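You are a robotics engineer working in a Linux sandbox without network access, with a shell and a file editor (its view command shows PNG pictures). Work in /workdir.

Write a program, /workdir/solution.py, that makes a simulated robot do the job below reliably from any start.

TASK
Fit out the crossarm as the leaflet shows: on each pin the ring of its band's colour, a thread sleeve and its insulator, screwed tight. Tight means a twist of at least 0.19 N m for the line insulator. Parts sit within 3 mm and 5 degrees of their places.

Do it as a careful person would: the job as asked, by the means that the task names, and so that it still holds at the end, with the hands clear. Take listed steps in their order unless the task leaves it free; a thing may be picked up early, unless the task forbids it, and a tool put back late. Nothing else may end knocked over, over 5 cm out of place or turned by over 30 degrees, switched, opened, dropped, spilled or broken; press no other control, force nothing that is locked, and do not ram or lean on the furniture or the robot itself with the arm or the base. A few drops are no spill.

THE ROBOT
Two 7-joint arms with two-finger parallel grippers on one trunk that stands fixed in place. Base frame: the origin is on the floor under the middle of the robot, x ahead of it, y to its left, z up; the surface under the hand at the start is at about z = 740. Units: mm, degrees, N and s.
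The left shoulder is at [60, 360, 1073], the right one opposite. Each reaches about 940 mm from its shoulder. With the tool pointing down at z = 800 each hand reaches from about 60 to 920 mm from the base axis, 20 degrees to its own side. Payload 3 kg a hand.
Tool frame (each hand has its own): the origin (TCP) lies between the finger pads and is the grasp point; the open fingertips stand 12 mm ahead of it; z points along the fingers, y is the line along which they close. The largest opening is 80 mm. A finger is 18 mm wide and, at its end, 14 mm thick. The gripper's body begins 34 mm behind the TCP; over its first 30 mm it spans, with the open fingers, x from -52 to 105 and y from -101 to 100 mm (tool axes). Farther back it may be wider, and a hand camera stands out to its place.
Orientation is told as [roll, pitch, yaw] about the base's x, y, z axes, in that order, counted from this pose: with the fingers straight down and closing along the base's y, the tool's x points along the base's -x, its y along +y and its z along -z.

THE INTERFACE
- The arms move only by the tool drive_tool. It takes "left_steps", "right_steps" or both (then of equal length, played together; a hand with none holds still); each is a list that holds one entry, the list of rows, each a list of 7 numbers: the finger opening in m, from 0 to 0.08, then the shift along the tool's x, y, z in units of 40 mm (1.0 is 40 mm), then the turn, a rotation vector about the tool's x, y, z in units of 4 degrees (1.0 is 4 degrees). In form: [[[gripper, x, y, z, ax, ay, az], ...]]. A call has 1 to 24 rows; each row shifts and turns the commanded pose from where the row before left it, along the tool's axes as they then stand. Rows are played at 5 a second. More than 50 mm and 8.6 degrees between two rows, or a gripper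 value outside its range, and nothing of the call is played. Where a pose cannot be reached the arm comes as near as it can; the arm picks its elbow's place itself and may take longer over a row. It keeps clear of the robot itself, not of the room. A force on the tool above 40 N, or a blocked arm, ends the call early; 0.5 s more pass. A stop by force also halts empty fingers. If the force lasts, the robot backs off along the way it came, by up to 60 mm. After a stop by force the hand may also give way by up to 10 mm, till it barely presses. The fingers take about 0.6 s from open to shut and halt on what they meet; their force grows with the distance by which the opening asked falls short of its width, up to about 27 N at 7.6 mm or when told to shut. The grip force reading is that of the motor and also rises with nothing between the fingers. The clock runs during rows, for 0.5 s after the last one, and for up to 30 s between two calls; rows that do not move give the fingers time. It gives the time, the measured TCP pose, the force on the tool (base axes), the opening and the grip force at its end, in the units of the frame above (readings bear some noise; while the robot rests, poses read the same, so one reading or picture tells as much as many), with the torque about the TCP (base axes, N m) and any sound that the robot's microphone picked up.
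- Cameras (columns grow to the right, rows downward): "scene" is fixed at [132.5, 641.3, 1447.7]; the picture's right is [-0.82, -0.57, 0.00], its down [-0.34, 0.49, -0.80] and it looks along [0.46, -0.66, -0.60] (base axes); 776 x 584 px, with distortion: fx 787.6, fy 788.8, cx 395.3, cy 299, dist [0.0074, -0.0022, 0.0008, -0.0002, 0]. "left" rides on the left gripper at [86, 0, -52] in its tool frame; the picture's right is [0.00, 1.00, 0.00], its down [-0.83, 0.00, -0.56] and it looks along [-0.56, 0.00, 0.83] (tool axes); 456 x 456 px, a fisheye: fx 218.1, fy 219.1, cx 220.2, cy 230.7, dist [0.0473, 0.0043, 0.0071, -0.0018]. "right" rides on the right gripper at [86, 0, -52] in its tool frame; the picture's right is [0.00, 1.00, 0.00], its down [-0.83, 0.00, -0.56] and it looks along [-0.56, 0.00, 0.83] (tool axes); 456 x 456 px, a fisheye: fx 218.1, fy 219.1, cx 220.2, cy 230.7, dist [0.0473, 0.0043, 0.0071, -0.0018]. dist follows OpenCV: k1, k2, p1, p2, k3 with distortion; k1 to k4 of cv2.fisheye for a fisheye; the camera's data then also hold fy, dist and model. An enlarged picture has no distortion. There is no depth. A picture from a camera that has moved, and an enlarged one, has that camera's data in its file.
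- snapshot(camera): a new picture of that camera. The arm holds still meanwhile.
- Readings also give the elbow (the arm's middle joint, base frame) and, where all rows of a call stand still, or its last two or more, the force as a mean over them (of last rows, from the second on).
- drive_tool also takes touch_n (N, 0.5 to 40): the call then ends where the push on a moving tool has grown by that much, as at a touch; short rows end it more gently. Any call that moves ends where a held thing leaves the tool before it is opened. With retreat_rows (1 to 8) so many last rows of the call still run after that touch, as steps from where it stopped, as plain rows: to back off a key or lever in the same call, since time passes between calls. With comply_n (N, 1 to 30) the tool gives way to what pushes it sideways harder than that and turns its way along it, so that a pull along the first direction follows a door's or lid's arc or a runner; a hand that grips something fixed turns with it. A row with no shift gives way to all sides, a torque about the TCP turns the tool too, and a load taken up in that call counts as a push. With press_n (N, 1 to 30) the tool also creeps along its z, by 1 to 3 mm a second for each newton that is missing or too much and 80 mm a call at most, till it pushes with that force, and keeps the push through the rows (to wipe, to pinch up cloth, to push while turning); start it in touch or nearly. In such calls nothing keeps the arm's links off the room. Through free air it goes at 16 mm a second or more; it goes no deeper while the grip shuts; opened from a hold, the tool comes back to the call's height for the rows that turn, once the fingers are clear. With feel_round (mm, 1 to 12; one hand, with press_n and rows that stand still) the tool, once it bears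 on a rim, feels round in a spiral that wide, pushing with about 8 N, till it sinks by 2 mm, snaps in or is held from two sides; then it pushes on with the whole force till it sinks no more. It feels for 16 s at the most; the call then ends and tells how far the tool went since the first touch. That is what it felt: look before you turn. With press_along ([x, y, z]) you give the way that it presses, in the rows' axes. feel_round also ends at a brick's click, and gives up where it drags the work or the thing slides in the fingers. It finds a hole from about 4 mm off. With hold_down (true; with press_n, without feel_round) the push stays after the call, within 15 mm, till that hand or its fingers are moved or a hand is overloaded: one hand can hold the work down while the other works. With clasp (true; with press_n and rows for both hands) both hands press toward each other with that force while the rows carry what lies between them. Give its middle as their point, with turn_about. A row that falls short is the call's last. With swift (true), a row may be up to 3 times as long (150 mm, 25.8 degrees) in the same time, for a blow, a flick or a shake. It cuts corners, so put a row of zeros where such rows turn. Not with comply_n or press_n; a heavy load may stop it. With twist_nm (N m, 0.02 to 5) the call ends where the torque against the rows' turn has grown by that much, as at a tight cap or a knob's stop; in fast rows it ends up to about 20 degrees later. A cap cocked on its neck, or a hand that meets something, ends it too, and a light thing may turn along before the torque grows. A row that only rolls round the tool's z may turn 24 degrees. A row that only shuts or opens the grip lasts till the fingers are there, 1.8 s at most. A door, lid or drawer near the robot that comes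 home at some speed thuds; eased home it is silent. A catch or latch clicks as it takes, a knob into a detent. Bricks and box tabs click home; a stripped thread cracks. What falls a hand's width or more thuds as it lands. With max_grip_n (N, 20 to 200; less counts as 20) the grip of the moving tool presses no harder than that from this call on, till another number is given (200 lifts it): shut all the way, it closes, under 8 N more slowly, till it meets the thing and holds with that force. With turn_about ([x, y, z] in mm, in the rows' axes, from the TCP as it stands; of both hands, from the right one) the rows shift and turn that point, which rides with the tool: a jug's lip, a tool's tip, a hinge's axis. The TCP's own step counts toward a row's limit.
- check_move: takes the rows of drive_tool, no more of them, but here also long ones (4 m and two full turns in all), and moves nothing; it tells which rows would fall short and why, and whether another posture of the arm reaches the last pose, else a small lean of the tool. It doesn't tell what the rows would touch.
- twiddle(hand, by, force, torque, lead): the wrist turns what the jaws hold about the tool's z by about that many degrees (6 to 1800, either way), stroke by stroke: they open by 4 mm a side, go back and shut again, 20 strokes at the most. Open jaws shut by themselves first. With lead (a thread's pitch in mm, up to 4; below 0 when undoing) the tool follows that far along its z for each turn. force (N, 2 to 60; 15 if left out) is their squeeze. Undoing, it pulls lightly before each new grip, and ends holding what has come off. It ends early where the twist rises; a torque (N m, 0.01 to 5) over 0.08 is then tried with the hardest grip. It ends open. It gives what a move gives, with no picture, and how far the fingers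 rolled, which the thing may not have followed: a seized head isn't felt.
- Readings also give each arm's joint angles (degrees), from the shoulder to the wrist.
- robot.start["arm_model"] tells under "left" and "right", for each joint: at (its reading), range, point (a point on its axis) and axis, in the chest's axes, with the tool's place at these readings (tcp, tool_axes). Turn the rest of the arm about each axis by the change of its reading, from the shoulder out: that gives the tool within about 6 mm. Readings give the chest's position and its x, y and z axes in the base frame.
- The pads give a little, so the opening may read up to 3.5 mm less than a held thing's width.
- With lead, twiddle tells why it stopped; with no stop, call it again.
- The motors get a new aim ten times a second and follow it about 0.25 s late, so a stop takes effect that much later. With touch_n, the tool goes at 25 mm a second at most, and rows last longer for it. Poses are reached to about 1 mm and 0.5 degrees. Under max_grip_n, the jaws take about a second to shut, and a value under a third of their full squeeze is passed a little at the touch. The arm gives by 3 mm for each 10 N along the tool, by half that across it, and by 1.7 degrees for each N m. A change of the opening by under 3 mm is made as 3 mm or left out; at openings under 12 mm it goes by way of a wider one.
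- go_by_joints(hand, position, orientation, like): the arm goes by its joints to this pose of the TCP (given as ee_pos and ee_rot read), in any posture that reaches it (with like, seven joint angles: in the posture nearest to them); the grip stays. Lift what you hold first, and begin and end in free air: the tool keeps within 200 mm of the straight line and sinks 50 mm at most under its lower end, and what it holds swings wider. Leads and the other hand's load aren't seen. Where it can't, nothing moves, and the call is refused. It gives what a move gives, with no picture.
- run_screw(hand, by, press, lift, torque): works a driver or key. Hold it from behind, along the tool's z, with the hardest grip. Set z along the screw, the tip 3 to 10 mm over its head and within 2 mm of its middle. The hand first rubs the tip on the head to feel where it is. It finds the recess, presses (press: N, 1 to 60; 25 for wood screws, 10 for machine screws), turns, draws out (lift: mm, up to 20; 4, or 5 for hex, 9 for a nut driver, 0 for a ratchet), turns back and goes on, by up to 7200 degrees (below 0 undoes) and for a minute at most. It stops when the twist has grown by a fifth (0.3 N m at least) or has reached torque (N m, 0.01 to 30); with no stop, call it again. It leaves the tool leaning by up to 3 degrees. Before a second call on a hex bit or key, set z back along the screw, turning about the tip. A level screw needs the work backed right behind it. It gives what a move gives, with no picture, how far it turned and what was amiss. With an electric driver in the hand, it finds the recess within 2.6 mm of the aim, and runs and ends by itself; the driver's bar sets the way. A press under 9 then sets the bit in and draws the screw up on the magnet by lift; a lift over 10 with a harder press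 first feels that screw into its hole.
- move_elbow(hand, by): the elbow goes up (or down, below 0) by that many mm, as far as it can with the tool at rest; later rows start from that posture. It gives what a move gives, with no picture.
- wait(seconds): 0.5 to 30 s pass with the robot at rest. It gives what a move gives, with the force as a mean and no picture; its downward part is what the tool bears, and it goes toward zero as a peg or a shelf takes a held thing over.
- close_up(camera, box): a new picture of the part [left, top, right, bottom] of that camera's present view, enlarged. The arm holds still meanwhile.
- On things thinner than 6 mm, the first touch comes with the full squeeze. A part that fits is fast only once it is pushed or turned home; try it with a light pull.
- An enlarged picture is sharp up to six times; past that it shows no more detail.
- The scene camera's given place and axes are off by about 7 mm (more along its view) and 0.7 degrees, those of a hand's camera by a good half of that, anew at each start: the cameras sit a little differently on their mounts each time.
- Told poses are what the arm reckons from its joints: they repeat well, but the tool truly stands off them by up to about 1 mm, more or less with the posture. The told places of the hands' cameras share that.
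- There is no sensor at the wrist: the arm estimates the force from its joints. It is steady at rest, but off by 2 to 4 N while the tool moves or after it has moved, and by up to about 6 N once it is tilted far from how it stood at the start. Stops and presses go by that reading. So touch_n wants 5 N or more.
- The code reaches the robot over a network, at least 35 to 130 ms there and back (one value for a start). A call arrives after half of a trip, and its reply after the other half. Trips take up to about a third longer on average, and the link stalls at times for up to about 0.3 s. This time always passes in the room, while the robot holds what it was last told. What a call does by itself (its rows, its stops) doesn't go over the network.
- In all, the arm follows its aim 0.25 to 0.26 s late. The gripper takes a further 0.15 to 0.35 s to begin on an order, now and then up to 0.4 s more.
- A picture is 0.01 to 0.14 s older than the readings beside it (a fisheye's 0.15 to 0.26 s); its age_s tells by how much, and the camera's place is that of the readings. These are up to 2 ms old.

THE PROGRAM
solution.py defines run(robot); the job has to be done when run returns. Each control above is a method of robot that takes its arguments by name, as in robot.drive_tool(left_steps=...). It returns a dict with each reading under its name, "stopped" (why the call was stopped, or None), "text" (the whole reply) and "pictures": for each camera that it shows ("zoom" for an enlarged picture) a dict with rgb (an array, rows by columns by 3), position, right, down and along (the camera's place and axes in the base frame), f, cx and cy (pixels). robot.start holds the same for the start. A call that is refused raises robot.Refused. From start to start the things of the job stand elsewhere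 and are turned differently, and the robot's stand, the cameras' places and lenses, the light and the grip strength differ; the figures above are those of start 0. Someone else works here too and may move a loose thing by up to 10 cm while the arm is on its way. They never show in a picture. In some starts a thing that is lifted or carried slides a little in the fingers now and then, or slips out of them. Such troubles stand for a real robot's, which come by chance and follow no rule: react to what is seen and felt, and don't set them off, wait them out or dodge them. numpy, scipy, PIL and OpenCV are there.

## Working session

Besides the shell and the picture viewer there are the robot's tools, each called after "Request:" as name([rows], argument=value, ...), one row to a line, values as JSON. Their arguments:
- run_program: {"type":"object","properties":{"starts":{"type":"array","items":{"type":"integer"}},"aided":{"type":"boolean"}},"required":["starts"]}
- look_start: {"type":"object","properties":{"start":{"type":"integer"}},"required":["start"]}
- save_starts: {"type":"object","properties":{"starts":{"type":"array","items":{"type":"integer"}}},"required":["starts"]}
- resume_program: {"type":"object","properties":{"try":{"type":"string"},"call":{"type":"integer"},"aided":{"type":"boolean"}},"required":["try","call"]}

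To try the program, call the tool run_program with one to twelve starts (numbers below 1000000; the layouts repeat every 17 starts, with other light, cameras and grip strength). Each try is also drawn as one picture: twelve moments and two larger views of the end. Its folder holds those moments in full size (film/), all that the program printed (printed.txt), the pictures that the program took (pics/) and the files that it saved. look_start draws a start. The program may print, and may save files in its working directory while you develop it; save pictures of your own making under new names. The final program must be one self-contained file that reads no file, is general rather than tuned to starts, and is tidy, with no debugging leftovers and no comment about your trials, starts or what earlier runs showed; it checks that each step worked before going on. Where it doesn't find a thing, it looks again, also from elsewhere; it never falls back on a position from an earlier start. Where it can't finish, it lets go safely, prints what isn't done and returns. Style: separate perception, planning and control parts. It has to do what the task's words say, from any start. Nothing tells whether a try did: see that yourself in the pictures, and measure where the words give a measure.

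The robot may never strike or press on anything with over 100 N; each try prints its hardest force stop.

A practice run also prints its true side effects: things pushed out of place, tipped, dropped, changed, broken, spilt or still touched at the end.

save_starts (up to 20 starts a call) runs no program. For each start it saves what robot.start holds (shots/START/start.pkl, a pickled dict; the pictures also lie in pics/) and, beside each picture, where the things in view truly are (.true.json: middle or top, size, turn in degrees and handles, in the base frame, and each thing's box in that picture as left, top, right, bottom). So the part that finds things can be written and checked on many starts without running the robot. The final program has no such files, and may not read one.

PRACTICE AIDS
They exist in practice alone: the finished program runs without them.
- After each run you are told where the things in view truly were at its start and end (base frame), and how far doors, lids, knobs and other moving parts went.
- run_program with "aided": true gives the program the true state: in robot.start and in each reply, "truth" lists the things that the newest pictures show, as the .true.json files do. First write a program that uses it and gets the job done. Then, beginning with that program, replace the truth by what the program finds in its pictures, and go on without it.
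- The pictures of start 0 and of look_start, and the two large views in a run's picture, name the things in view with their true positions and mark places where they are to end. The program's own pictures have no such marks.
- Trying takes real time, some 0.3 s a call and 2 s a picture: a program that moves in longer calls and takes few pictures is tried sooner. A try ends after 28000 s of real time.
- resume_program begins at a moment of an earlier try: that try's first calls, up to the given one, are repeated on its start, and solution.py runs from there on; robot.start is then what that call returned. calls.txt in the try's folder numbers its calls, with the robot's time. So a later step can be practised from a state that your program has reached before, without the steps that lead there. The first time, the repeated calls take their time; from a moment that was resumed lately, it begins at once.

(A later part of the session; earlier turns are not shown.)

```bash
cd /workdir; sed -n 900,1420p solution.py
```

```text
@lru_cache(maxsize=None)
def hand_points(opening, spacing=8):
    return np.vstack([box_surface(*box, spacing) for box in BODY_BOXES + finger_boxes(opening)])


WRIST_POINTS = lathe([(WRIST_RADIUS * np.cos(a), -WRIST_RADIUS * np.sin(a)) for a in np.linspace(0, 1.5, 9)], 30)


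def arm_points(hand, pose, opening):
    """Points on the hand, the wrist and the end of the forearm."""
    wrist = wrist_of(hand, pose)
    joints = [wrist + along * unit(SHOULDER[hand] - wrist) for along in (0, 70, 140)]
    return np.vstack([pose.apply(hand_points(round(opening)))] + [WRIST_POINTS + joint for joint in joints])


class Terrain:
    """The top of all that is on the table, as a map of heights."""
    CORNER, CELL, CELLS = np.array([100.0, -800.0]), 1.25, np.array([800, 1280])
    MARGIN_COSTS = ((20, 0.0), (12.5, 0.7), (7.5, 2.0), (5, 4.0), (2.5, 10.0))

    def __init__(self, pieces):
        self.heights = np.full(self.CELLS, TABLE_Z, np.float32)
        for piece in sorted(pieces, key=lambda piece: piece[:, 2].max()):
            footprint = cv2.convexHull(self._cells(piece)[:, ::-1].copy())
            cv2.fillConvexPoly(self.heights, footprint, float(piece[:, 2].max()))
        self._grown = {}

    def _cells(self, points):
        return np.clip(np.round((points[:, :2] - self.CORNER) / self.CELL), 0, self.CELLS - 1).astype(np.int32)

    def headroom(self, points, margin):
        """How far the points stay above everything that lies within the margin beside them."""
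        if margin not in self._grown:
            size = 2 * int(margin / self.CELL) + 1
            self._grown[margin] = cv2.dilate(self.heights, np.ones((size, size), np.uint8))
        return (points[:, 2] - self._grown[margin][tuple(self._cells(points).T)]).min()

    def tightness(self, points):
        """A cost that grows as the points come near to things, and is infinite where they touch."""
        return next((cost for margin, cost in self.MARGIN_COSTS if self.headroom(points, margin) > 3), np.inf)

    @cached_property
    def _distances(self):
        return cv2.distanceTransform((self.heights <= TABLE_Z).astype(np.uint8), cv2.DIST_L2, 5) * self.CELL

    def room(self, points):
        """How far the points stay from everything, as seen from above."""
        return self._distances[tuple(self._cells(points).T)].min()

    def open_spots(self, bar):
        """Places between the robot and the crossarm; those with most room and near the middle first."""
        spots = level_grid(np.arange(370, bar.origin[0] - 60, 10.0), np.arange(-400, 401, 10.0), TABLE_Z)
        score = np.minimum(self._distances[tuple(self._cells(spots.reshape(-1, 3)).T)], 150).reshape(spots.shape[:2])
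        score = (score > 55) * (score + 100 - 0.3 * np.abs(spots[..., 1]))
        found = []
        while len(found) < 8 and score.max() > 0:
            found.append(spots[np.unravel_index(score.argmax(), score.shape)])
            score[np.linalg.norm(spots - found[-1], axis=-1) < 70] = 0
        return found


def over(start, goal, height):
    """Up to a height, across, and down to the goal."""
    height = max(height, goal.origin[2])
    return ([start.at_height(height)] * bool(start.origin[2] < height - 3) + [goal.at_height(height)]
            + [goal] * bool(goal.origin[2] < height - 1))


def route(hand, start, goal, opening, terrain, held=None):
    """The poses through which the tool gets to a goal, over whatever is in the way. A held part may swing down."""
    height = goal.origin[2]
    for pose in between(start, goal, swing(hand, start, goal), np.linspace(0, 1, 25)):
        points = arm_points(hand, pose, opening)
        if held:
            hanging = np.vstack(SHAPE[held.kind]) + pose.origin - np.linalg.norm(held.pose.origin) * UP
            points = np.vstack([points, hanging, pose.apply(np.vstack(held.pieces()))])
        spare = min(terrain.headroom(points, 12.5) - 12, points[:, 2].min() - ABOVE_PARTS)
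        height = max(height, pose.origin[2] - spare)
    return over(start, goal, height)


@dataclass(eq=False)
class Move:
    """A way for one hand to take a part and to let it go: on a pin, or else on the table."""
    hand: str
    part: Part
    grip: Pose
    opening: float
    cost: float = 0.0
    release: Pose = None
    pin: Pin = None

    @cached_property
    def held(self):
        """The part in the tool's frame."""
        return replace(self.part, pose=self.grip.inverse() @ self.part.pose)

    @property
    def by_its_ends(self):
        return abs(self.held.pose.axis[1]) > 0.7

    @property
    def width(self):
        return (HEIGHT if self.by_its_ends else GRIP_WIDTH)[self.part.kind]

    @property
    def manner(self):
        """Moves of the same manner can let the part go in the same ways."""
        return self.hand, *np.round(self.held.pose.axis, 1), *np.round(self.held.middle)

    @property
    def target(self):
        """The part's pose where it is let go."""
        return self.release @ self.held.pose

    @property
    def above_part(self):
        return self.grip.at_height(max(ABOVE_PARTS + 20, self.grip.origin[2] + 40))

    @property
    def rise(self):
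        """How far above its target the part is brought before it is lowered."""
        return UP * (ABOVE_PIN - RELEASE_Z[self.part.kind] if self.pin else ABOVE_PARTS - TABLE_Z)

    def is_like(self, other):
        return type(self) is type(other) and self.hand == other.hand and all(
            np.linalg.norm(one.origin - two.origin) < 15 and angle_apart(one, two) < 8
            for one, two in ((self.grip, other.grip), (self.release, other.release)))

    def course(self, start, terrain):
        """All poses that the tool goes through."""
        return (route(self.hand, start, self.above_part, self.opening, terrain) + [self.grip]
                + route(self.hand, self.grip, self.release.shifted(self.rise), self.width, terrain, self.held)
                + [self.release])


class Drag(Move):
    """A way to draw a part along the table, with a fingertip on its top."""

    def course(self, start, terrain):
        return route(self.hand, start, self.above_part, self.opening, terrain) + [self.grip, self.release]


class Raising(Move):
    """A way to stand a heavy part up with its foot on the table, so that it cannot swing in the fingers."""

    @cached_property
    def arc(self):
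        rim = self.part.pose.apply(lathe(PROFILE[self.part.kind][0][:1]))
        pivot, axis = rim[rim[:, 2].argmin()], self.part.pose.axis
        poses = []
        for angle in np.linspace(0, angle_between(axis, UP), 7)[1:]:
            motion = Pose(pivot, turn(unit(np.cross(axis, UP)), angle)) @ Pose(-pivot)
            lowest = motion.apply(np.vstack(self.part.pieces()))[:, 2].min()
            poses.append((motion @ self.grip).shifted((TABLE_Z + 1.5 - lowest) * UP))
        return poses

    def course(self, start, terrain):
        return route(self.hand, start, self.above_part, self.opening, terrain) + [self.grip, *self.arc]


def by_cost(moves):
    return sorted((move for move in moves if move.cost < np.inf), key=lambda move: move.cost)


def touches_body(held):
    points = np.vstack(held.pieces())
    return any(np.all((points > np.subtract(low, 3)) & (points < np.add(high, 3)), axis=1).any()
               for low, high in BODY_BOXES)


def above_table(pose):
    """The tool raised, if need be, till its fingertips clear the table."""
    fingertips = pose.apply([(x, 0, FINGER_TIP) for x in (-9, 9)])[:, 2].min()
    return pose.shifted(UP * max(TABLE_Z + 3.5 - fingertips, 0))


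def effort(move, pose, terrain):
    """The cost of lowering the hand to a pose from above."""
    if terrain.headroom(pose.apply(hand_points(round(move.opening), 30)), 2.5) <= 3:
        return np.inf
    cost = max(strain(move.hand, pose), strain(move.hand, pose.shifted(110 * UP)))
    return cost if cost == np.inf else cost + terrain.tightness(arm_points(move.hand, pose, move.opening))


def opening_for(width):
    return max(width + 16, 1.45 * width)


def grips(part):
    """The usual grips on a part, as (the tool's pose, its opening, a cost)."""
    along, width = bearing(part.pose.axis), GRIP_WIDTH[part.kind]
    yaws = (along, along + 180) if part.lies else np.arange(0, 360, 15)
    places = [(height, yaw, width, 2 * rank) for rank, height in enumerate(GRIP_HEIGHTS[part.kind]) for yaw in yaws]
    if part.lies and part.kind != "insulator":
        places += [(HEIGHT[part.kind] / 2, along + side, HEIGHT[part.kind], 3) for side in (-90, 90)]
    for (height, yaw, width, cost), pitch in itertools.product(places, PITCHES):
        pose = pitched(tool_pose(part.pose.apply([0, 0, height]), yaw), pitch)
        yield above_table(pose.shifted(at_height(pose.axis, 0) * (0 if part.lies else -12))), opening_for(width), cost


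def spread(count, *ranges):
    """So many sets of values, spread evenly over their ranges."""
    return qmc.scale(qmc.Halton(len(ranges), scramble=False).random(count), *zip(*ranges))


def cramped_grips(part):
    """Grips for tight places: leaned any way, barely opened, and with the tips or the edges of the pads."""
    low, high = STRAIGHT_SIDE[part.kind]
    ranges = (0.1, 55), (-360, 360), (low, 2 * high - low), (-6, 6), (0, 12)
    for lean, toward, height, across, deep in spread(3000, *ranges):
        pointing = turn(heading(toward), lean) @ -UP
        closing = unit(np.cross(pointing, part.pose.axis)) * np.copysign(1, toward)
        pose = Pose(part.pose.apply(UP * min(height, high)), np.c_[np.cross(closing, pointing), closing, pointing])
        yield pose @ Pose(np.array([across, 0, -min(deep, 9)])), GRIP_WIDTH[part.kind] + 8, 4 + deep / 8


def grasps(part, terrain, hands=HANDS, cramped=True):
    """All ways to take a part from the table, the easiest first."""
    def feasible(options):
        moves = (Move(hand, part, *option) for option in options for hand in hands)
        moves = by_cost(replace(move, cost=move.cost + effort(move, move.grip, terrain)) for move in moves)
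        return [move for move in moves if not touches_body(move.held)]

    found = feasible(grips(part))
    if cramped and (not found or found[0].cost > 10):
        found += feasible(cramped_grips(part))[:10]
    return by_cost(found)


def grasp_on_pin(hand, pin, kind, height):
    """The way to take hold of a part whose foot is at this height on a pin: from straight above."""
    part = Part(pin.colour_for(kind), Pose(at_height(pin.place(hand), height)))
    grip = tool_pose(part.pose.apply(UP * GRIP_HEIGHTS[kind][0]), middle_yaw(hand, part.middle))
    return Move(hand, part, grip, opening_for(GRIP_WIDTH[kind]))


def ways_out(part, terrain):
    """The shifts by which a part can slide without rolling away, the most promising first."""
    def promise(shift):
        can_be_taken = bool(grasps(replace(part, pose=part.pose.shifted(shift)), terrain, cramped=False))
        return can_be_taken, min(terrain.room(outline + shift), 20) - shift[0] / 5 + np.linalg.norm(shift) / 25

    along = bearing(part.pose.axis)
    directions = along + np.array([0, -14, 14, 180, 166, 194]) if part.lies else range(0, 360, 30)
    outline = np.vstack(part.pieces()) * [1, 1, 0]
    now = terrain.room(outline)
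    shifts = [length * heading(direction) for direction in directions for length in (25, 50)]
    shifts = [shift for shift in shifts
              if min(terrain.room(outline + share * shift) for share in (0.25, 0.5, 0.75, 1)) >= min(now, 2)]
    return sorted(shifts, key=promise, reverse=True)


def drags(bench, part):
    """Ways to draw a part out of a tight place, the easiest first."""
    terrain, points = Terrain(bench.pieces(part)), np.vstack(part.pieces())
    top = points[points[:, 2] > points[:, 2].max() - 0.3].mean(0)
    touches = []
    for lean, toward, yaw, across, finger in spread(1200, (0, 20), (0, 360), (0, 360), (-5, 5), (-1.5, 1.5)):
        pose, opening = tool_pose(top, yaw, lean * heading(toward)), 80 * abs(round(finger))
        pose = pose @ Pose(np.array([across, 47 * round(finger), -FINGER_TIP]))
        moves = (Drag(hand, part, pose, opening, lean / 4 + abs(across) / 4 + opening / 20) for hand in HANDS)
        touches += [replace(move, cost=move.cost + effort(move, pose, terrain)) for move in moves]
    for shift in ways_out(part, terrain):
        found = by_cost(replace(move, release=move.grip.shifted(shift), cost=move.cost + max(
            effort(move, move.grip.shifted(share * shift), terrain) for share in (0.25, 0.5, 0.75, 1)))
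            for move in by_cost(touches)[:60])
        if found:
            return found
    return []


def all_round(pose, point):
    """The pose turned about the upright through a point, in steps."""
    return [Pose(point, turn(UP, yaw)) @ pose.shifted(-point) for yaw in range(0, 360, 15)]


def releases_on_pin(move, pin):
    if move.by_its_ends or move.hand not in pin.seen_by:
        return []
    foot = at_height(pin.place(move.hand), RELEASE_Z[move.part.kind])
    return [(pose, 0) for pose in all_round(Pose(foot) @ move.held.pose.inverse(), foot)]


def releases_on_table(move, spot):
    """The tool's poses at which its part stands or lies at a spot, or nearly so, each with a cost."""
    found = []
    for pitch in range(-40, 56, 5):
        pose = pitched(tool_pose(np.zeros(3), 0), pitch)
        part = replace(move.held, pose=pose @ move.held.pose)
        tilt = angle_between(part.pose.axis, UP)
        askew = min(abs(tilt - resting_tilt) for resting_tilt in RESTING_TILTS[part.kind])
        if askew < 12:
            lowest = at_height(part.middle, np.vstack(part.pieces())[:, 2].min())
            cost = askew / 3 + 3 * (tilt > 45) + 30 * (tilt > 135)
            found += [(turned, cost) for turned in all_round(above_table(pose.shifted(spot - lowest)), spot)]
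    return found


def with_releases(moves, releases, terrain, pin=None):
    """The moves, each continued to the best few of the poses that releases(move) gives."""
    best, found = {}, []
    for move in moves:
        if move.manner not in best:
            costs = [(cost + effort(move, pose, terrain), pose) for pose, cost in releases(move)]
            best[move.manner] = sorted(costs, key=lambda option: option[0])[:6]
        found += [replace(move, cost=move.cost + cost, release=pose, pin=pin) for cost, pose in best[move.manner]]
    return by_cost(found)


def settled(move):
    """The part as it comes to rest when a move lets it go on the table."""
    part = replace(move.part, pose=move.target)
    tilt = min(RESTING_TILTS[part.kind], key=lambda tilt: abs(tilt - angle_between(part.pose.axis, UP)))
    return replace(part, pose=resting(part.kind, part.middle, tilt, bearing(part.pose.axis)))


def raisings(bench, part):
    terrain, found = Terrain(bench.pieces(part)), []
    for grasp in grasps(part, terrain, cramped=False):
        move = Raising(grasp.hand, part, grasp.grip, grasp.opening)
        move.release = move.arc[-1]
        move.cost = grasp.cost + max(effort(move, pose, terrain) for pose in move.arc)
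        if all(terrain.headroom(pose.apply(np.vstack(move.held.pieces())), 5) > 0 for pose in move.arc[1:]):
            found.append(move)
    return by_cost(found)


def direct_moves(bench, part, pin):
    """Moves that take a part onto its pin, or that stand it up if it is an insulator that lies."""
    if part.lies and part.kind == "insulator":
        return raisings(bench, part)
    moves = grasps(part, Terrain(bench.pieces(part)), list(pin.seen_by))
    return with_releases(moves, lambda move: releases_on_pin(move, pin), Terrain(bench.pieces(part, pin)), pin)


def moves_aside(bench, part, pin=None):
    """Moves that take a part to an open spot; with a pin, such that it can go on toward that pin from there."""
    terrain = Terrain(bench.pieces(part))
    moves, rest = grasps(part, terrain), replace(bench, parts=[other for other in bench.parts if other is not part])
    for spot in Terrain(bench.pieces()).open_spots(bench.bar) if pin is None else terrain.open_spots(bench.bar):
        found, onward = with_releases(moves, lambda move: releases_on_table(move, spot), terrain), {}
        for move in found if pin else ():
            lie = tuple(np.round(move.target.axis * 3))
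            if lie not in onward:
                onward[lie] = min((on.cost for on in direct_moves(rest, settled(move), pin)), default=np.inf)
            move.cost += onward[lie]
        if by_cost(found):
            return by_cost(found)
    return []


def neighbours(bench, place, but):
    """The loose parts that the hand could meet while it works at a place, the nearest first."""
    apart = {part: np.linalg.norm((part.middle - place)[:2]) for part in bench.parts if part is not but}
    return sorted((part for part in apart if apart[part] < 190), key=apart.get)


def ease_of_taking(part, pieces):
    return min((move.cost for move in grasps(part, Terrain(pieces), cramped=False)), default=np.inf)


def hemmed_in_by(bench, pin, part):
    """A loose part that would be hard to take once this part is on the pin; or None."""
    later = replace(pin, mounted=pin.mounted + [part.kind]).pieces()
    for other in neighbours(bench, pin.place(), part):
        pieces = bench.pieces(part, other)
        if ease_of_taking(other, pieces + later) > max(ease_of_taking(other, pieces) + 3, 10):
            return other
    return None


def candidates(bench, pin, kind):
    """The loose parts that suit a pin. Like parts go to their pins in the order in which they stand."""
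    colour, along = pin.colour_for(kind), bench.bar.axes[:, 0]
    waiting = [other for other in bench.pins if other.colour_for(kind) == colour and kind not in other.done]
    parts = sorted((part for part in bench.parts if part.colour == colour), key=lambda part: part.middle @ along)
    if len(parts) == len(waiting):
        return np.roll(parts, -waiting.index(pin)).tolist()
    return sorted(parts, key=lambda part: np.linalg.norm(part.middle - pin.place()))


def plans(bench, part, pin):
    """Lists of moves that bring a part nearer to its pin, the most direct list first."""
    direct = direct_moves(bench, part, pin)
    in_the_way = hemmed_in_by(bench, pin, part) if direct else None
    if in_the_way:
        yield moves_aside(bench, in_the_way)
    yield [move for move in direct if move.cost < 14]
    yield by_cost(direct + moves_aside(bench, part, pin))
    yield moves_aside(bench, part)
    yield drags(bench, part)
    blockers = neighbours(bench, part.middle, part)
    for blocker in sorted(blockers, key=lambda other: ease_of_taking(part, bench.pieces(part, other)) == np.inf):
        yield moves_aside(bench, blocker)


def look_poses(hand, part, near, terrain):
    """Poses from which a hand sees a part well, those most like the pose near first.

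    A part that lies is best seen from the side of one of its ends.
    """
    top, found = at_height(part.middle, TABLE_Z + 130 + HEIGHT[part.kind] / 2), []
    for yaw, pitch in itertools.product(range(0, 360, 30), (0, 15, -15, 30)):
        pose = pitched(tool_pose(top - 60 * part.lies * heading(yaw), yaw), pitch)
        pose = pose.shifted(UP * max(12 - terrain.headroom(arm_points(hand, pose, 80), 12.5), 0))
        camera = pose.apply(CAMERA_IN_TOOL)
        rim = at_height(part.middle, TABLE_Z + 4) + lathe([(RADIUS[part.kind], 0)], 12)
        rays = rim[:, None] + np.linspace(0.05, 0.8, 40)[:, None] * (camera - rim)[:, None]
        blocked = np.mean([terrain.headroom(ray, 0) < 0 for ray in rays])
        sidelong = part.lies * ramp(abs(unit(camera - part.middle) @ part.pose.axis), 0.55, 0.2)
        found.append((strain(hand, pose) + 8 * blocked + 6 * sidelong + angle_apart(pose, near) / 90
                      + (pose.origin[2] - top[2]) / 60, pose))
    return [pose for cost, pose in sorted(found, key=lambda option: option[0]) if cost < np.inf]


# ============================================================================
# Control
# ============================================================================

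class Trouble(Exception):
    """A step did not go as it should."""


class Link:
    """The connection to the robot, with its latest readings."""

    def __init__(self, robot):
        self.robot, self.readings = robot, robot.start

    def call(self, control, **arguments):
        try:
            reply = getattr(self.robot, control)(**arguments)
        except self.robot.Refused as refusal:
            raise Trouble(f"{control} was refused: {refusal}")
        if "left_ee_pos" in reply:
            self.readings = reply
        return reply


def shares_of_way(size, ease):
    """Shares from just after 0 to 1, at most 1 / size apart; with ease, they start and end slowly."""
    for count in itertools.count(max(1, int(np.ceil(size)))):
        steps = np.minimum(np.minimum(np.arange(count) + 1, count - np.arange(count)), 3 if ease else 1)
        if steps.max() * size <= 1.001 * steps.sum():
            return np.cumsum(steps) / steps.sum()


class Arm:
    """One arm with its gripper and camera."""
    ROWS_PER_CALL, ROW_SHIFT, ROW_TURN = 24, 45.0, 8.0
    ROCKS = ((1, 24), (1, -24), (0, 10), (0, -10), (2, 30))     # the tool's axis and the angle about it

    def __init__(self, link, hand):
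        self.link, self.hand = link, hand
        self.aim, self.aim_weight = self.pose, 3
        self.opening, self.shaken = 80.0, False
        picture = link.readings["pictures"][hand]
        first = View(picture, self.pose, self.width)
        self.lens, self.camera_in_tool = picture, self.pose.inverse() @ first.told
        self.mount, self.table_colour = np.zeros(6), first.table_colour

    # ---- readings

    def _read(self, name):
        return np.array(self.link.readings[f"{self.hand}_{name}"], float)

    @property
    def pose(self):
        return Pose(self._read("ee_pos"),
                    Rotation.from_euler("xyz", self._read("ee_rot"), degrees=True).as_matrix() @ TOOL_DOWN)

    @property
    def width(self):
        return float(self._read("grip_width"))

    @property
    def joints(self):
        return self._read("joint angles")

    @property
    def twisted(self):
        """Whether the elbow has wandered far from its usual place, or the arm has failed to follow."""
        return self.shaken or abs(self.joints[2]) > 45

    def holds(self, width):
        return self.opening == 0 and abs(self.width - width + 1) < 4

    # ---- pictures

    def wide_view(self):
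        picture = self.link.call("snapshot", camera=self.hand)["pictures"][self.hand]
        view = View(picture, self.pose, self.width, self.mount)
        self.table_colour = view.table_colour
        return view

    def close_view(self, points, margin):
        """An enlarged picture that shows these points with so many mm around them."""
        camera = self.pose @ self.camera_in_tool
        now = dict(self.lens, position=camera.origin, **dict(zip(("right", "down", "along"), camera.axes.T)))
        wide = View(now, mount=self.mount, table_colour=self.table_colour)
        pixels = wide.project(points)
        low, high = pixels.min(0), pixels.max(0)
        half = (high - low).max() / 2 + margin * wide.pixels_per_mm(np.mean(points, 0))
        half = np.clip(half, wide.size[0] / 12, wide.size[0] / 3)
        middle = np.clip((low + high) / 2, half, wide.size - half)
        box = [int(edge) for edge in (*(middle - half), *(middle + half))]
        picture = self.link.call("close_up", camera=self.hand, box=box)["pictures"]["zoom"]
        return View(picture, self.pose, self.width, self.mount, self.table_colour)

    # ---- motion

    def _way(self, goals, shift, turn_by, ease=False):
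        """Poses from the aim through the goals, each within this shift and turn of the one before."""
        way, roll = [self.aim], self.joints[6]
        for goal in goals:
            angles = swing(self.hand, way[-1], goal, roll)
            change = angles[1] - angles[0]
            size = max(np.linalg.norm(goal.origin - way[-1].origin) / shift,
                       (abs(change[3]) + np.linalg.norm(change[:3])) / turn_by)
            way += between(way[-1], goal, angles, shares_of_way(size, ease))
```

```bash
cd /workdir; sed -n 1420,1944p solution.py
```

```text
            way += between(way[-1], goal, angles, shares_of_way(size, ease))
            roll += SIDE[self.hand] * change[3]
        return way

    def _row(self, start, goal):
        step = start.inverse() @ goal
        return [float(value) for value in (self.opening / 1000, *step.origin / 40,
                                           *Rotation.from_matrix(step.axes).as_rotvec(degrees=True) / 4)]

    def drive(self, rows, **options):
        return self.link.call("drive_tool", **{f"{self.hand}_steps": [rows]}, **options)

    def still_rows(self, count):
        return [self._row(self.aim, self.aim)] * count

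    def lose_aim(self):
        """After a call that moved the commanded pose by itself, start from the measured one."""
        self.aim, self.aim_weight = self.pose, 1

    def _track_aim(self):
        """The commanded pose isn't told, so it is averaged from the poses reached in free air."""
        shift = self.pose.origin - self.aim.origin
        roll = Rotation.from_matrix(self.pose.axes @ self.aim.axes.T).as_rotvec()
        if np.linalg.norm(shift) > 2.5 or np.degrees(np.linalg.norm(roll)) > 1.2:
            return self.lose_aim()
        self.aim_weight = min(self.aim_weight + 1, 5)
        self.aim = Pose(self.aim.origin + shift / self.aim_weight,
                        Rotation.from_rotvec(roll / self.aim_weight).as_matrix() @ self.aim.axes)

    def _follow(self, way, **options):
        """Drive along poses that start at the aim. Returns why it was stopped, if it was."""
        for first in range(0, len(way) - 1, self.ROWS_PER_CALL):
            poses = way[first:first + self.ROWS_PER_CALL + 1]
            reply = self.drive([self._row(*pair) for pair in zip(poses, poses[1:])], **options)
            if reply["stopped"]:
                self.lose_aim()
                return reply["stopped"]
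            self.aim = poses[-1]
            if "out of reach" in reply["text"]:
                self._check_arrival()
        return None

    def move(self, *goals, step=ROW_SHIFT, touch=None):
        """Go through the goals on straight lines. With touch (N), tell whether it was met."""
        options = {} if touch is None else {"touch_n": touch}
        stopped = self._follow(self._way(goals, step, self.ROW_TURN, ease=touch is None), **options)
        if stopped and touch is not None and "force" in stopped:
            return True
        if stopped:
            raise Trouble(stopped.split(";")[0])
        if np.linalg.norm(self.pose.origin - self.aim.origin) > 4:
            self.drive(self.still_rows(3))
        self._check_arrival()
        self._track_aim()
        return False

    def _check_arrival(self):
        missed, askew = np.linalg.norm(self.pose.origin - self.aim.origin), angle_apart(self.pose, self.aim)
        if missed > 8 or askew > 4:
            self.shaken = True
            self.lose_aim()
            raise Trouble(f"the {self.hand} arm fell short by {missed:.0f} mm and {askew:.0f} degrees")

    def can_follow(self, goals):
        """Whether the arm would get through these poses."""
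        way = self._way(goals, 400, 50)[:self.ROWS_PER_CALL + 1]
        rows = [self._row(*pair) for pair in zip(way, way[1:])]
        text = self.link.call("check_move", **{f"{self.hand}_steps": [rows]})["text"]
        return "would fall short" not in text

    def settle(self, goal, within=0.45):
        """Nudge the tool till it is measured over the goal; friction holds it back a little."""
        for _ in range(4):
            miss = at_height(goal.origin - self.pose.origin, 0)
            if np.linalg.norm(miss) < within:
                return
            self.drive([self._row(self.aim, self.aim.shifted(0.7 * miss))] + self.still_rows(1))
            self.aim = self.aim.shifted(0.7 * miss)

    def straighten(self, position, posture):
        """Go by the joints to a place in free air, pointing down, in that posture."""
        self.link.call("go_by_joints", hand=self.hand, position=[float(value) for value in position],
                       orientation=[0, 0, 0], like=list(posture))
        self.shaken = False
        self.lose_aim()

    def _press_down(self, rows, force, **options):
        self.drive(rows, press_n=force, press_along=[float(value) for value in -self.aim.axes[2]], **options)
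        self.lose_aim()

    def feel_down(self, force):
        """From a touch on a rim, feel for the hole and push straight down till it sinks no more."""
        self._press_down(self.still_rows(4), force, feel_round=3.5)

    def wipe(self, shift, force):
        """Press down on what is just under the fingertips, and move sideways."""
        self._press_down(self.still_rows(7) + [self._row(self.aim, self.aim.shifted(shift / 12))] * 12, force)

    def twiddle(self, opening, degrees, torque):
        """Screw in what lies between the fingers. Tells whether the twist ended it."""
        self.set_opening(opening)
        reply = self.link.call("twiddle", hand=self.hand, by=degrees, torque=torque, lead=THREAD_PITCH)
        self.lose_aim()
        self.opening = min(self.width, 80.0)
        return "twist" in reply["text"]

    def set_opening(self, opening):
        """Open to so many mm; 0 grips."""
        if opening != self.opening:
            self.opening = float(opening)
            self._follow([self.aim] * 2)

    def release(self, opening):
        """Open from a grip. A part that clings to one pad pulls the hand aside; then the hand is rocked free."""
        gripping = self.pose
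        self.set_opening(opening)
        for axis, degrees in self.ROCKS * 2:
            rocked = gripping @ Pose(np.zeros(3), turn(np.eye(3)[axis], degrees))
            if np.linalg.norm(self.pose.origin - gripping.origin) > 4 and rocked.axis[2] < max(gripping.axis[2], -0.9):
                self._follow(self._way([rocked, gripping], self.ROW_SHIFT, 3))


# ============================================================================
# The job
# ============================================================================

SURVEY_Z, CLEAR_Z = 1100.0, 1010.0
SURVEY_STOPS = ((480, 380), (700, 340), (670, 80), (460, 100))
PARKING_POSTURE = (-25, -20, 0, 138, 0, 62, -25)
PIN_LOOKS = ((90, 0, 0), (0, -30, 30), (-90, 0, 0))    # yaw, step aside and rise of the tool over a pin
SURVEY_YAWS = (0, 60, -45, 130)
TOUCH_N, DRAG_N, PRESS_N, TIGHT_NM = 6.0, 7.0, 9.0, 0.5
SEAT_TOLERANCE = {"ring": 8.0, "sleeve": 3.5, "insulator": 4.0}     # for heights as the camera measures them
# Lowering onto a pin, in heights over the place of release: its stages as (end, mm per row),
# the height above which a part that has stopped is stuck on a rim, and that below which it is on the pin.
LOWERING = {"ring": ([(0, 3)], 20, 25), "sleeve": ([(-4, 3)], 5, 14), "insulator": ([(6, 3), (-4, 1)], 5, 14)}
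ROUNDS, GOES_PER_ROUND, CHECKS_PER_LIST = 9, 3, 60


class Job:
    def __init__(self, robot):
        self.link = Link(robot)
        self.arms = {hand: Arm(self.link, hand) for hand in HANDS}
        self.bench, self.upset = None, False
        self.under_way = None       # the move whose part is in the hand
        self.ruled_out = []         # moves that the arms could not follow
        self.poor_viewpoints = []   # places of the camera from which a part could not be made out
        self.survey_yaws = itertools.cycle(SURVEY_YAWS)

    # ---- getting about

    def go(self, arm, goal, held=None):
        arm.move(*route(arm.hand, arm.aim, goal, arm.width, Terrain(self.bench.fixed_pieces()), held))

    def park(self, arm):
        """Take an arm up and aside, and put its elbow right. If it cannot rise, it sets off from where it is."""
        def parked():
            return np.linalg.norm(arm.aim.origin - place.origin) < 20

        place = tool_pose(PARKING_PLACE[arm.hand], 0)
        for height in (SURVEY_Z, CLEAR_Z):
            with suppress(Trouble):
                if not parked():
                    arm.move(arm.aim.at_height(max(arm.aim.origin[2], height)), place)
        if arm.pose.origin[2] < CLEAR_Z - 20:
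            raise Trouble(f"the {arm.hand} arm cannot be raised")
        if arm.twisted or not parked():
            arm.straighten(place.origin, PARKING_POSTURE)

    def use(self, hand):
        """The arm of that hand, in a good posture and with the other one out of its way."""
        for arm in self.arms.values():
            if arm.hand != hand:
                self.park(arm)
        if self.arms[hand].twisted:
            self.park(self.arms[hand])
        return self.arms[hand]

    # ---- looking

    def survey(self):
        """Wide views from all over the table, by hand; each survey looks from new sides."""
        views, yaw = {hand: [] for hand in HANDS}, next(self.survey_yaws)
        for hand in HANDS:
            arm = self.use(hand)
            arm.set_opening(80)
            for x, y in SURVEY_STOPS:
                arm.move(*over(arm.aim, tool_pose([x, y * SIDE[hand], SURVEY_Z], -yaw * SIDE[hand]), SURVEY_Z))
                views[hand].append(arm.wide_view())
        return views

    def learn_bench(self):
        """Find the crossarm and the leaflet, calibrate the cameras on the pins, and find the parts."""
        for _ in SURVEY_YAWS:
            views = self.survey()
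            pins = find_pins(views["left"] + views["right"])
            if pins:
                break
        else:
            raise Trouble("the crossarm's pins were not found")
        self.bench = Bench(pins)
        self.bench.leaflet = find_leaflet(views["left"] + views["right"], self.bench.bar)
        for hand in HANDS[::-1]:
            self.learn_pins(self.use(hand))
        for pin in pins:
            pin.pose = next(iter(pin.seen_by.values()), pin.pose)
        for hand in HANDS:
            for view in views[hand]:
                view.set_mount(self.arms[hand].mount)
                note_parts(self.bench, view)

    def learn_pins(self, arm):
        """Look closely at each pin that the arm can work at, from several sides."""
        looks = []
        for extra in (0, 35, -35):
            for number, pin in enumerate(self.bench.pins):
                above = at_height(pin.place(), PIN_TOP + 45)
                middle = middle_yaw(arm.hand, above) + extra
                if strain(arm.hand, tool_pose(at_height(above, ABOVE_PIN + 90), middle)) == np.inf:
                    continue
                for yaw, aside, rise in PIN_LOOKS[::(-1) ** number]:
                    pose = tool_pose(above + rise * UP, middle + yaw)
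                    pose = pose.shifted(aside * pose.axes[:, 1])
                    if strain(arm.hand, pose) < np.inf:
                        self.go(arm, pose)
                        band = box_corners((-BAND_HALF_LENGTH, -BAR_HALF_WIDTH, BAR_TOP - TABLE_Z),
                                           (BAND_HALF_LENGTH, BAR_HALF_WIDTH, BAR_TOP - TABLE_Z))
                        points = np.vstack([pin.pose.apply(band), at_height(above, PIN_TOP + 8)])
                        looks.append((arm.close_view(points, 10), pin))
            if not looks:
                return
            arm.mount, poses, agree = calibrate(looks, np.zeros(6))
            if agree > 0.55:
                for pin, pose in poses.items():
                    pin.seen_by[arm.hand] = pose
                return

    def search(self):
        for views in self.survey().values():
            for view in views:
                note_parts(self.bench, view)

    def close_look(self, arm, part):
        view = arm.close_view(np.vstack(part.pieces()), 8 + 0.4 * RADIUS[part.kind])
        return view, view.silhouette(self.bench.fixed_pieces(), grow=4)

    def go_and_face(self, arm, part, near, looks=()):
        """Go to where the hand sees a part well; if it can, to another side than in these looks or in failed ones."""
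        def times_tried(pose):
            return sum(np.linalg.norm(pose.apply(CAMERA_IN_TOOL) - place) < 90 for place in tried)

        tried = 2 * [view.camera.origin for view, _ in looks] + self.poor_viewpoints
        terrain = Terrain(self.bench.fixed_pieces())
        for pose in sorted(look_poses(arm.hand, part, near, Terrain(self.bench.pieces(part))), key=times_tried):
            way = route(arm.hand, arm.aim, pose, arm.width, terrain)
            if arm.can_follow(way):
                return arm.move(*way)
        raise Trouble(f"the {part.kind} is out of sight")

    def look_again(self, arm, part, looks):
        self.go_and_face(arm, part, arm.aim, looks)
        return self.close_look(arm, part)

    def examine(self, arm, part, near):
        """Go over a part and measure how it rests; it replaces the one in the bench's list."""
        self.go_and_face(arm, part, near)
        note_parts(self.bench, arm.wide_view())
        alike = [other for other in self.bench.parts if other.colour == part.colour]
        found = min(alike, key=lambda other: np.linalg.norm(other.middle - part.middle), default=None)
        if found is None or np.linalg.norm(found.middle - part.middle) > 60:
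            raise Trouble(f"the {part.colour} {part.kind} is no longer where it was")
        self.bench.parts.remove(found)
        looks = [self.close_look(arm, found)]
        fitted = fit_resting(looks, found, [0])
        if fitted.quality < 0.65:
            looks.append(self.look_again(arm, found, looks))
            fitted = fit_fallen(looks, found)
            if fitted.quality < 0.35:
                self.poor_viewpoints += [view.camera.origin for view, _ in looks]
                raise Trouble(f"what looked like the {part.colour} {part.kind} is something else")
        if part.kind == "sleeve":
            if fitted.lies:
                looks.append(self.look_again(arm, fitted, []))
            if is_reversed([view for view, _ in looks], fitted):
                fitted = fitted.reversed()
        self.bench.parts.append(fitted)
        return fitted

    def measure_hold(self, arm, move, held):
        """How a held part now sits in the fingers; the same one if it has not moved."""
        if not arm.holds(move.width):
            raise Trouble(f"the {held.kind} is no longer in the hand")
        seen = fit_held(arm.close_view(arm.pose.apply(np.vstack(held.pieces())), 14), held)
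        return seen

    def height_on_pin(self, arm, pin, kind):
        """How high the foot of the part of that kind on a pin is; None if three looks show none."""
        place = pin.place(arm.hand)
        above = at_height(place, max(ABOVE_PIN + 30, SEAT_Z[kind] + HEIGHT[kind] + 45))
        middle = middle_yaw(arm.hand, above)
        yaw = np.clip(wrap(lean_and_yaw(arm.hand, arm.aim)[1] - middle), -120, 120)
        for turned in np.array([0, -60, -120]) * np.sign(yaw) + yaw:
            self.go(arm, tool_pose(above, middle + turned))
            ends = [at_height(place, z) for z in (SEAT_Z[kind], max(SEAT_Z[kind] + HEIGHT[kind] + 15, PIN_TOP))]
            height = height_on_pin(arm.close_view(np.array(ends), RADIUS[kind] + 5), pin.colour_for(kind), place)
            if height is not None:
                return height
        return None

    # ---- handling

    def approach(self, arm, move, short_by=0.0):
        arm.set_opening(move.opening)
        self.go(arm, move.above_part)
        if arm.move(move.grip.shifted(short_by * UP), step=5, touch=TOUCH_N + 2):
            raise Trouble(f"the hand met something on its way to the {move.part.kind}")
        arm.settle(move.grip, within=0.6)

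    def drag(self, arm, move):
        shift = move.release.origin - move.grip.origin
        self.approach(arm, move, short_by=4)
        arm.wipe(shift, DRAG_N)
        move.part.pose = move.part.pose.shifted(shift)
        arm.move(arm.aim.at_height(ABOVE_PIN + 30))
        arm.set_opening(80)

    def grasp(self, arm, move):
        """Close the fingers on a part; returns it in the tool's frame."""
        self.approach(arm, move)
        arm.set_opening(0)
        if not arm.holds(move.width):
            raise Trouble(f"the fingers did not get the {move.part.kind}")
        return replace(move.held, pose=move.held.pose.shifted(arm.pose.local(move.grip.origin) * [1, 0, 1]))

    def hover(self, arm, move, held):
        """Carry a part to above its target, allowing for how it sits in the fingers by then."""
        above = move.target.shifted(move.rise)
        for _ in range(3):
            self.go(arm, above @ held.pose.inverse(), held)
            before, held = held, self.measure_hold(arm, move, held)
            if held is before:
                break
        arm.settle(above @ held.pose.inverse())
        return held

    def let_go(self, arm, move):
        arm.release(move.opening)
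        self.under_way = None
        arm.move(arm.aim.at_height(max(arm.aim.origin[2] + 40, ABOVE_PIN + 30)))

    def put_on_table(self, arm, move, held):
        self.hover(arm, move, held)
        arm.move(arm.aim.shifted(-move.rise), step=5, touch=TOUCH_N)
        self.bench.parts.append(settled(move))
        self.let_go(arm, move)

    def stand_up(self, arm, move):
        arm.move(*move.arc, step=10)
        self.bench.parts.append(settled(move))
        self.let_go(arm, move)

    def lower_onto_pin(self, arm, held):
        """Lower a part that is over its pin, feeling for the pin if it sticks. Tells whether it went on."""
        def short_by():
            return (arm.pose @ held.pose).origin[2] - RELEASE_Z[held.kind]

        stages, stuck_above, on_below = LOWERING[held.kind]
        for end, step in stages:
            if short_by() > end and arm.move(arm.aim.shifted((end - short_by()) * UP), step=step, touch=TOUCH_N):
                break
        if short_by() > stuck_above:
            arm.feel_down(PRESS_N)
        return short_by() < on_below

    def put_on_pin(self, arm, move, held):
        for _ in range(3):
            held = self.hover(arm, move, held)
            if self.lower_onto_pin(arm, held):
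                return self.let_go(arm, move)
        raise Trouble(f"the {held.kind} did not go onto the {move.pin.colour} pin")

    def screw_tight(self, arm, pin, height):
        """Turn the insulator on a pin home. Tells whether the twist rose as asked."""
        half_way = SEAT_Z["insulator"] + THREAD_LENGTH / 2
        move = grasp_on_pin(arm.hand, pin, "insulator", height or half_way)
        if height and height > half_way:
            self.approach(arm, move)
        else:
            # It may have dropped past the start of the thread: it takes there when it is drawn up.
            self.grasp(arm, move)
            arm.move(arm.aim.shifted((THREAD_LENGTH + 1) * UP), step=2, touch=TOUCH_N + 2)
        tight = any(arm.twiddle(move.opening, 360 * THREAD_LENGTH / THREAD_PITCH, TIGHT_NM) for _ in range(3))
        self.let_go(arm, move)
        return tight

    def recover(self):
        """Leave both hands empty and raised; a part that is still held goes back to where it came from."""
        move = self.under_way
        for arm in self.arms.values():
            arm.lose_aim()
            if move and move.hand == arm.hand and arm.holds(move.width):
                if arm.shaken:
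                    self.park(arm)
                self.put_on_table(arm, replace(move, release=move.grip, pin=None), move.held)
            if arm.opening == 0:
                arm.set_opening(min(arm.width + 20, 80))
            if arm.aim.origin[2] < CLEAR_Z - 10:
                arm.move(arm.aim.at_height(CLEAR_Z))
                arm.set_opening(80)
                if self.bench:
                    note_parts(self.bench, arm.wide_view())
        self.under_way = None

    # ---- the steps

    def options(self, pin, kind):
        """Lists of moves toward getting a part of that kind onto a pin, the best list first."""
        for part in candidates(self.bench, pin, kind):
            for moves in plans(self.bench, part, pin):
                yield [move for move in moves if not any(map(move.is_like, self.ruled_out))]

    def choose(self, arm, part, options):
        """The best move with this part that the arm can follow; None if another arm or part should come first."""
        def elsewhere(move):
            return move.part is not part or move.hand != arm.hand

        terrain = Terrain(self.bench.fixed_pieces())
        for moves in options:
            for move in sorted(moves, key=lambda move: move.cost + 6 * elsewhere(move))[:CHECKS_PER_LIST]:
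                if elsewhere(move):
                    return None
                if arm.can_follow(move.course(arm.aim, terrain)):
                    return move
                self.ruled_out.append(move)
        return None

    def bring(self, pin, kind):
        """One move toward getting a part onto a pin; it may as well end on the table."""
        first = next(itertools.chain.from_iterable(self.options(pin, kind)), None)
        if first is None:
            self.search()
            raise Trouble(f"no {pin.colour_for(kind)} {kind} was found that can be taken")
        arm = self.use(first.hand)
        part = self.examine(arm, first.part, first.grip)
        move = self.choose(arm, part, self.options(pin, kind))
        if move is None:
            return
        if isinstance(move, Drag):
            return self.drag(arm, move)
        held = self.grasp(arm, move)
        self.bench.parts.remove(part)
        self.under_way = move
        if isinstance(move, Raising):
            return self.stand_up(arm, move)
        if move.pin is None:
            return self.put_on_table(arm, move, held)
        try:
            self.put_on_pin(arm, move, held)
        finally:
            if not arm.holds(move.width) and np.linalg.norm((arm.pose.origin - pin.place())[:2]) < 40:
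                pin.mounted.append(kind)

    def finish(self, pin, kind):
        """See to it that the part on a pin is seated, and an insulator tight."""
        reach_from = SHOULDER if kind == "insulator" else {hand: arm.aim.origin for hand, arm in self.arms.items()}
        arm = self.use(min(pin.seen_by, key=lambda hand: np.linalg.norm(reach_from[hand] - pin.place())))
        height, ready = self.height_on_pin(arm, pin, kind), True
        if kind == "insulator":
            try:
                ready = self.screw_tight(arm, pin, height)
            finally:
                if height is None and arm.opening == 0 and arm.width < GRIP_WIDTH["sleeve"] + 4:
                    pin.mounted.remove(kind)
            height = self.height_on_pin(arm, pin, kind) or SEAT_Z[kind]
        elif height is None:
            pin.mounted.remove(kind)
            raise Trouble(f"the {kind} is not on the pin")
        elif height > SEAT_Z[kind] + SEAT_TOLERANCE[kind]:
            move = grasp_on_pin(arm.hand, pin, kind, max(height, RELEASE_Z[kind]))
            self.lower_onto_pin(arm, self.grasp(arm, move))
            self.let_go(arm, move)
        if not ready or height > SEAT_Z[kind] + SEAT_TOLERANCE[kind]:
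            raise Trouble(f"the {kind} is not home yet")
        pin.done.append(kind)

    def work_on(self, pin, kind):
        if kind not in pin.mounted:
            self.bring(pin, kind)
        if kind in pin.mounted:
            self.finish(pin, kind)

    def stand_clear(self):
        for arm in self.arms.values():
            self.park(arm)

    def attempt(self, action, *arguments):
        """Do something, after clearing up whatever went wrong before. Tells whether it went well."""
        try:
            if self.upset:
                self.recover()
            self.upset = False
            action(*arguments)
        except (Trouble, ValueError, cv2.error) as trouble:
            print(f"setback: {trouble}")
            self.upset = True
        return not self.upset

    def do(self):
        """Returns what is left undone."""
        if any(self.attempt(self.learn_bench) for _ in range(3)):
            for (step, kind), _, pin in itertools.product(enumerate(STEPS), range(ROUNDS), self.bench.pins):
                for _ in range(GOES_PER_ROUND):
                    if len(pin.done) == step:
                        self.attempt(self.work_on, pin, kind)
            undone = [f"the {kind} on the {pin.colour} pin"
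                      for kind in STEPS for pin in self.bench.pins if kind not in pin.done]
        else:
            undone = ["all of it"]
        any(self.attempt(self.stand_clear) for _ in range(3))
        return undone


def run(robot):
    undone = Job(robot).do()
    print("not done: " + ", ".join(undone) if undone else "done")
```

```bash
cd /workdir; awk '{printf "%s | ", $0} NR%6==0{print ""}' runs/048_start202/calls.txt | sed -n 30,70p; cat runs/048_start202/printed.txt; ls runs/048_start202/pics | wc -l
```

```text
175 287.1 s snapshot | 176 287.3 s close_up | 177 288.3 s check_move | 178 289.3 s drive_tool | 179 290.0 s drive_tool | 180 294.6 s drive_tool | 
181 295.5 s drive_tool | 182 296.5 s drive_tool | 183 297.4 s drive_tool | 184 298.4 s drive_tool | 185 299.5 s drive_tool | 186 302.6 s drive_tool | 
187 302.7 s close_up | 188 306.8 s drive_tool | 189 307.9 s drive_tool | 190 308.9 s drive_tool | 191 309.8 s drive_tool | 192 309.9 s close_up | 
193 310.8 s check_move | 194 313.5 s drive_tool | 195 313.5 s snapshot | 196 313.7 s close_up | 197 314.6 s check_move | 198 315.5 s drive_tool | 
199 320.1 s drive_tool | 200 321.4 s drive_tool | 201 325.2 s drive_tool | 202 325.2 s close_up | 203 329.5 s drive_tool | 204 330.7 s drive_tool | 
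205 331.6 s drive_tool | 206 332.6 s drive_tool | 207 332.6 s close_up | 208 333.4 s check_move | 209 335.8 s drive_tool | 210 335.8 s snapshot | 
211 336.0 s close_up | 212 337.3 s check_move | 213 338.3 s drive_tool | 214 342.9 s drive_tool | 215 343.9 s drive_tool | 216 344.8 s drive_tool | 
217 345.8 s drive_tool | 218 346.7 s drive_tool | 219 347.8 s drive_tool | 220 350.4 s drive_tool | 221 350.4 s close_up | 222 351.7 s drive_tool | 
223 355.6 s drive_tool | 224 356.6 s drive_tool | 225 357.5 s drive_tool | 226 358.5 s drive_tool | 227 358.7 s close_up | 228 362.7 s drive_tool | 
229 362.8 s check_move | 230 365.5 s drive_tool | 231 365.6 s snapshot | 232 365.8 s close_up | 233 366.1 s check_move | 234 367.3 s drive_tool | 
235 368.2 s drive_tool | 236 371.0 s drive_tool | 237 372.9 s drive_tool | 238 375.2 s drive_tool | 239 375.3 s close_up | 240 379.8 s drive_tool | 
241 381.4 s drive_tool | 242 382.6 s drive_tool | 243 383.4 s drive_tool | 244 384.3 s drive_tool | 245 384.4 s close_up | 246 385.2 s drive_tool | 
247 387.5 s drive_tool | 248 455.3 s twiddle | 249 456.5 s drive_tool | 250 479.3 s twiddle | 251 480.6 s drive_tool | 252 481.3 s drive_tool | 
253 482.2 s drive_tool | 254 482.3 s close_up | 255 486.5 s drive_tool | 256 486.6 s check_move | 257 490.9 s drive_tool | 258 491.0 s snapshot | 
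259 491.2 s close_up | 260 491.8 s check_move | 261 493.7 s drive_tool | 262 494.7 s drive_tool | 263 497.4 s drive_tool | 264 498.4 s drive_tool | 
265 500.4 s drive_tool | 266 504.0 s drive_tool | 267 504.0 s close_up | 268 505.3 s drive_tool | 269 506.3 s drive_tool | 270 507.2 s drive_tool | 
271 508.1 s drive_tool | 272 512.3 s drive_tool | 273 514.2 s drive_tool | 274 531.0 s drive_tool | 275 532.1 s drive_tool | 276 533.2 s drive_tool | 
277 534.4 s drive_tool | 278 535.3 s drive_tool | 279 536.9 s drive_tool | 280 536.9 s snapshot | 281 541.6 s drive_tool | 282 544.8 s drive_tool | 
283 544.8 s close_up | 284 547.6 s drive_tool | 285 549.8 s drive_tool | 286 550.7 s drive_tool | 287 627.1 s twiddle | 288 628.3 s drive_tool | 
289 629.1 s drive_tool | 290 630.0 s drive_tool | 291 630.1 s close_up | 292 635.8 s drive_tool | 293 637.9 s drive_tool | 294 638.0 s check_move | 
295 641.2 s drive_tool | 296 641.2 s snapshot | 297 641.5 s close_up | 298 641.9 s check_move | 299 643.0 s drive_tool | 300 644.2 s drive_tool | 
301 646.9 s drive_tool | 302 647.9 s drive_tool | 303 648.8 s drive_tool | 304 649.7 s drive_tool | 305 650.7 s drive_tool | 306 652.3 s drive_tool | 
307 655.9 s drive_tool | 308 655.9 s close_up | 309 660.5 s drive_tool | 310 662.6 s drive_tool | 311 663.8 s drive_tool | 312 664.5 s drive_tool | 
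313 665.5 s drive_tool | 314 665.5 s close_up | 315 666.4 s drive_tool | 316 668.7 s drive_tool | 317 737.3 s twiddle | 318 738.6 s drive_tool | 
319 761.0 s twiddle | 320 762.3 s drive_tool | 321 763.0 s drive_tool | 322 764.0 s drive_tool | 323 764.2 s close_up | 324 764.7 s check_move | 
325 767.1 s drive_tool | 326 767.1 s snapshot | 327 767.3 s close_up | 328 767.5 s check_move | 329 770.4 s drive_tool | 330 770.5 s close_up | 
331 780.3 s drive_tool | 332 784.7 s drive_tool | 333 785.8 s go_by_joints | 334 785.9 s check_move | 335 789.5 s drive_tool | 336 789.5 s snapshot | 
337 789.7 s close_up | 338 795.5 s drive_tool | 339 795.6 s check_move | 340 800.4 s drive_tool | 341 800.4 s snapshot | 342 800.7 s close_up | 
343 800.8 s check_move | 344 803.8 s drive_tool | 345 803.8 s close_up | 346 811.1 s check_move | 347 812.2 s drive_tool | 348 815.3 s drive_tool | 
349 817.7 s drive_tool | 350 819.3 s drive_tool | 351 823.5 s drive_tool | 352 823.5 s close_up | 353 824.8 s drive_tool | 354 825.8 s drive_tool | 
355 826.7 s drive_tool | 356 827.7 s drive_tool | 357 831.8 s drive_tool | 358 834.3 s drive_tool | 359 835.7 s drive_tool | 360 836.5 s drive_tool | 
361 837.4 s drive_tool | 362 837.5 s close_up | 363 838.7 s drive_tool | 364 839.4 s drive_tool | 365 841.6 s drive_tool | 366 909.3 s twiddle | 
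367 910.6 s drive_tool | 368 935.3 s twiddle | 369 936.5 s drive_tool | 370 937.3 s drive_tool | 371 938.2 s drive_tool | 372 938.3 s close_up | 
373 943.1 s drive_tool | setback: the insulator is no longer in the hand
done
182
```

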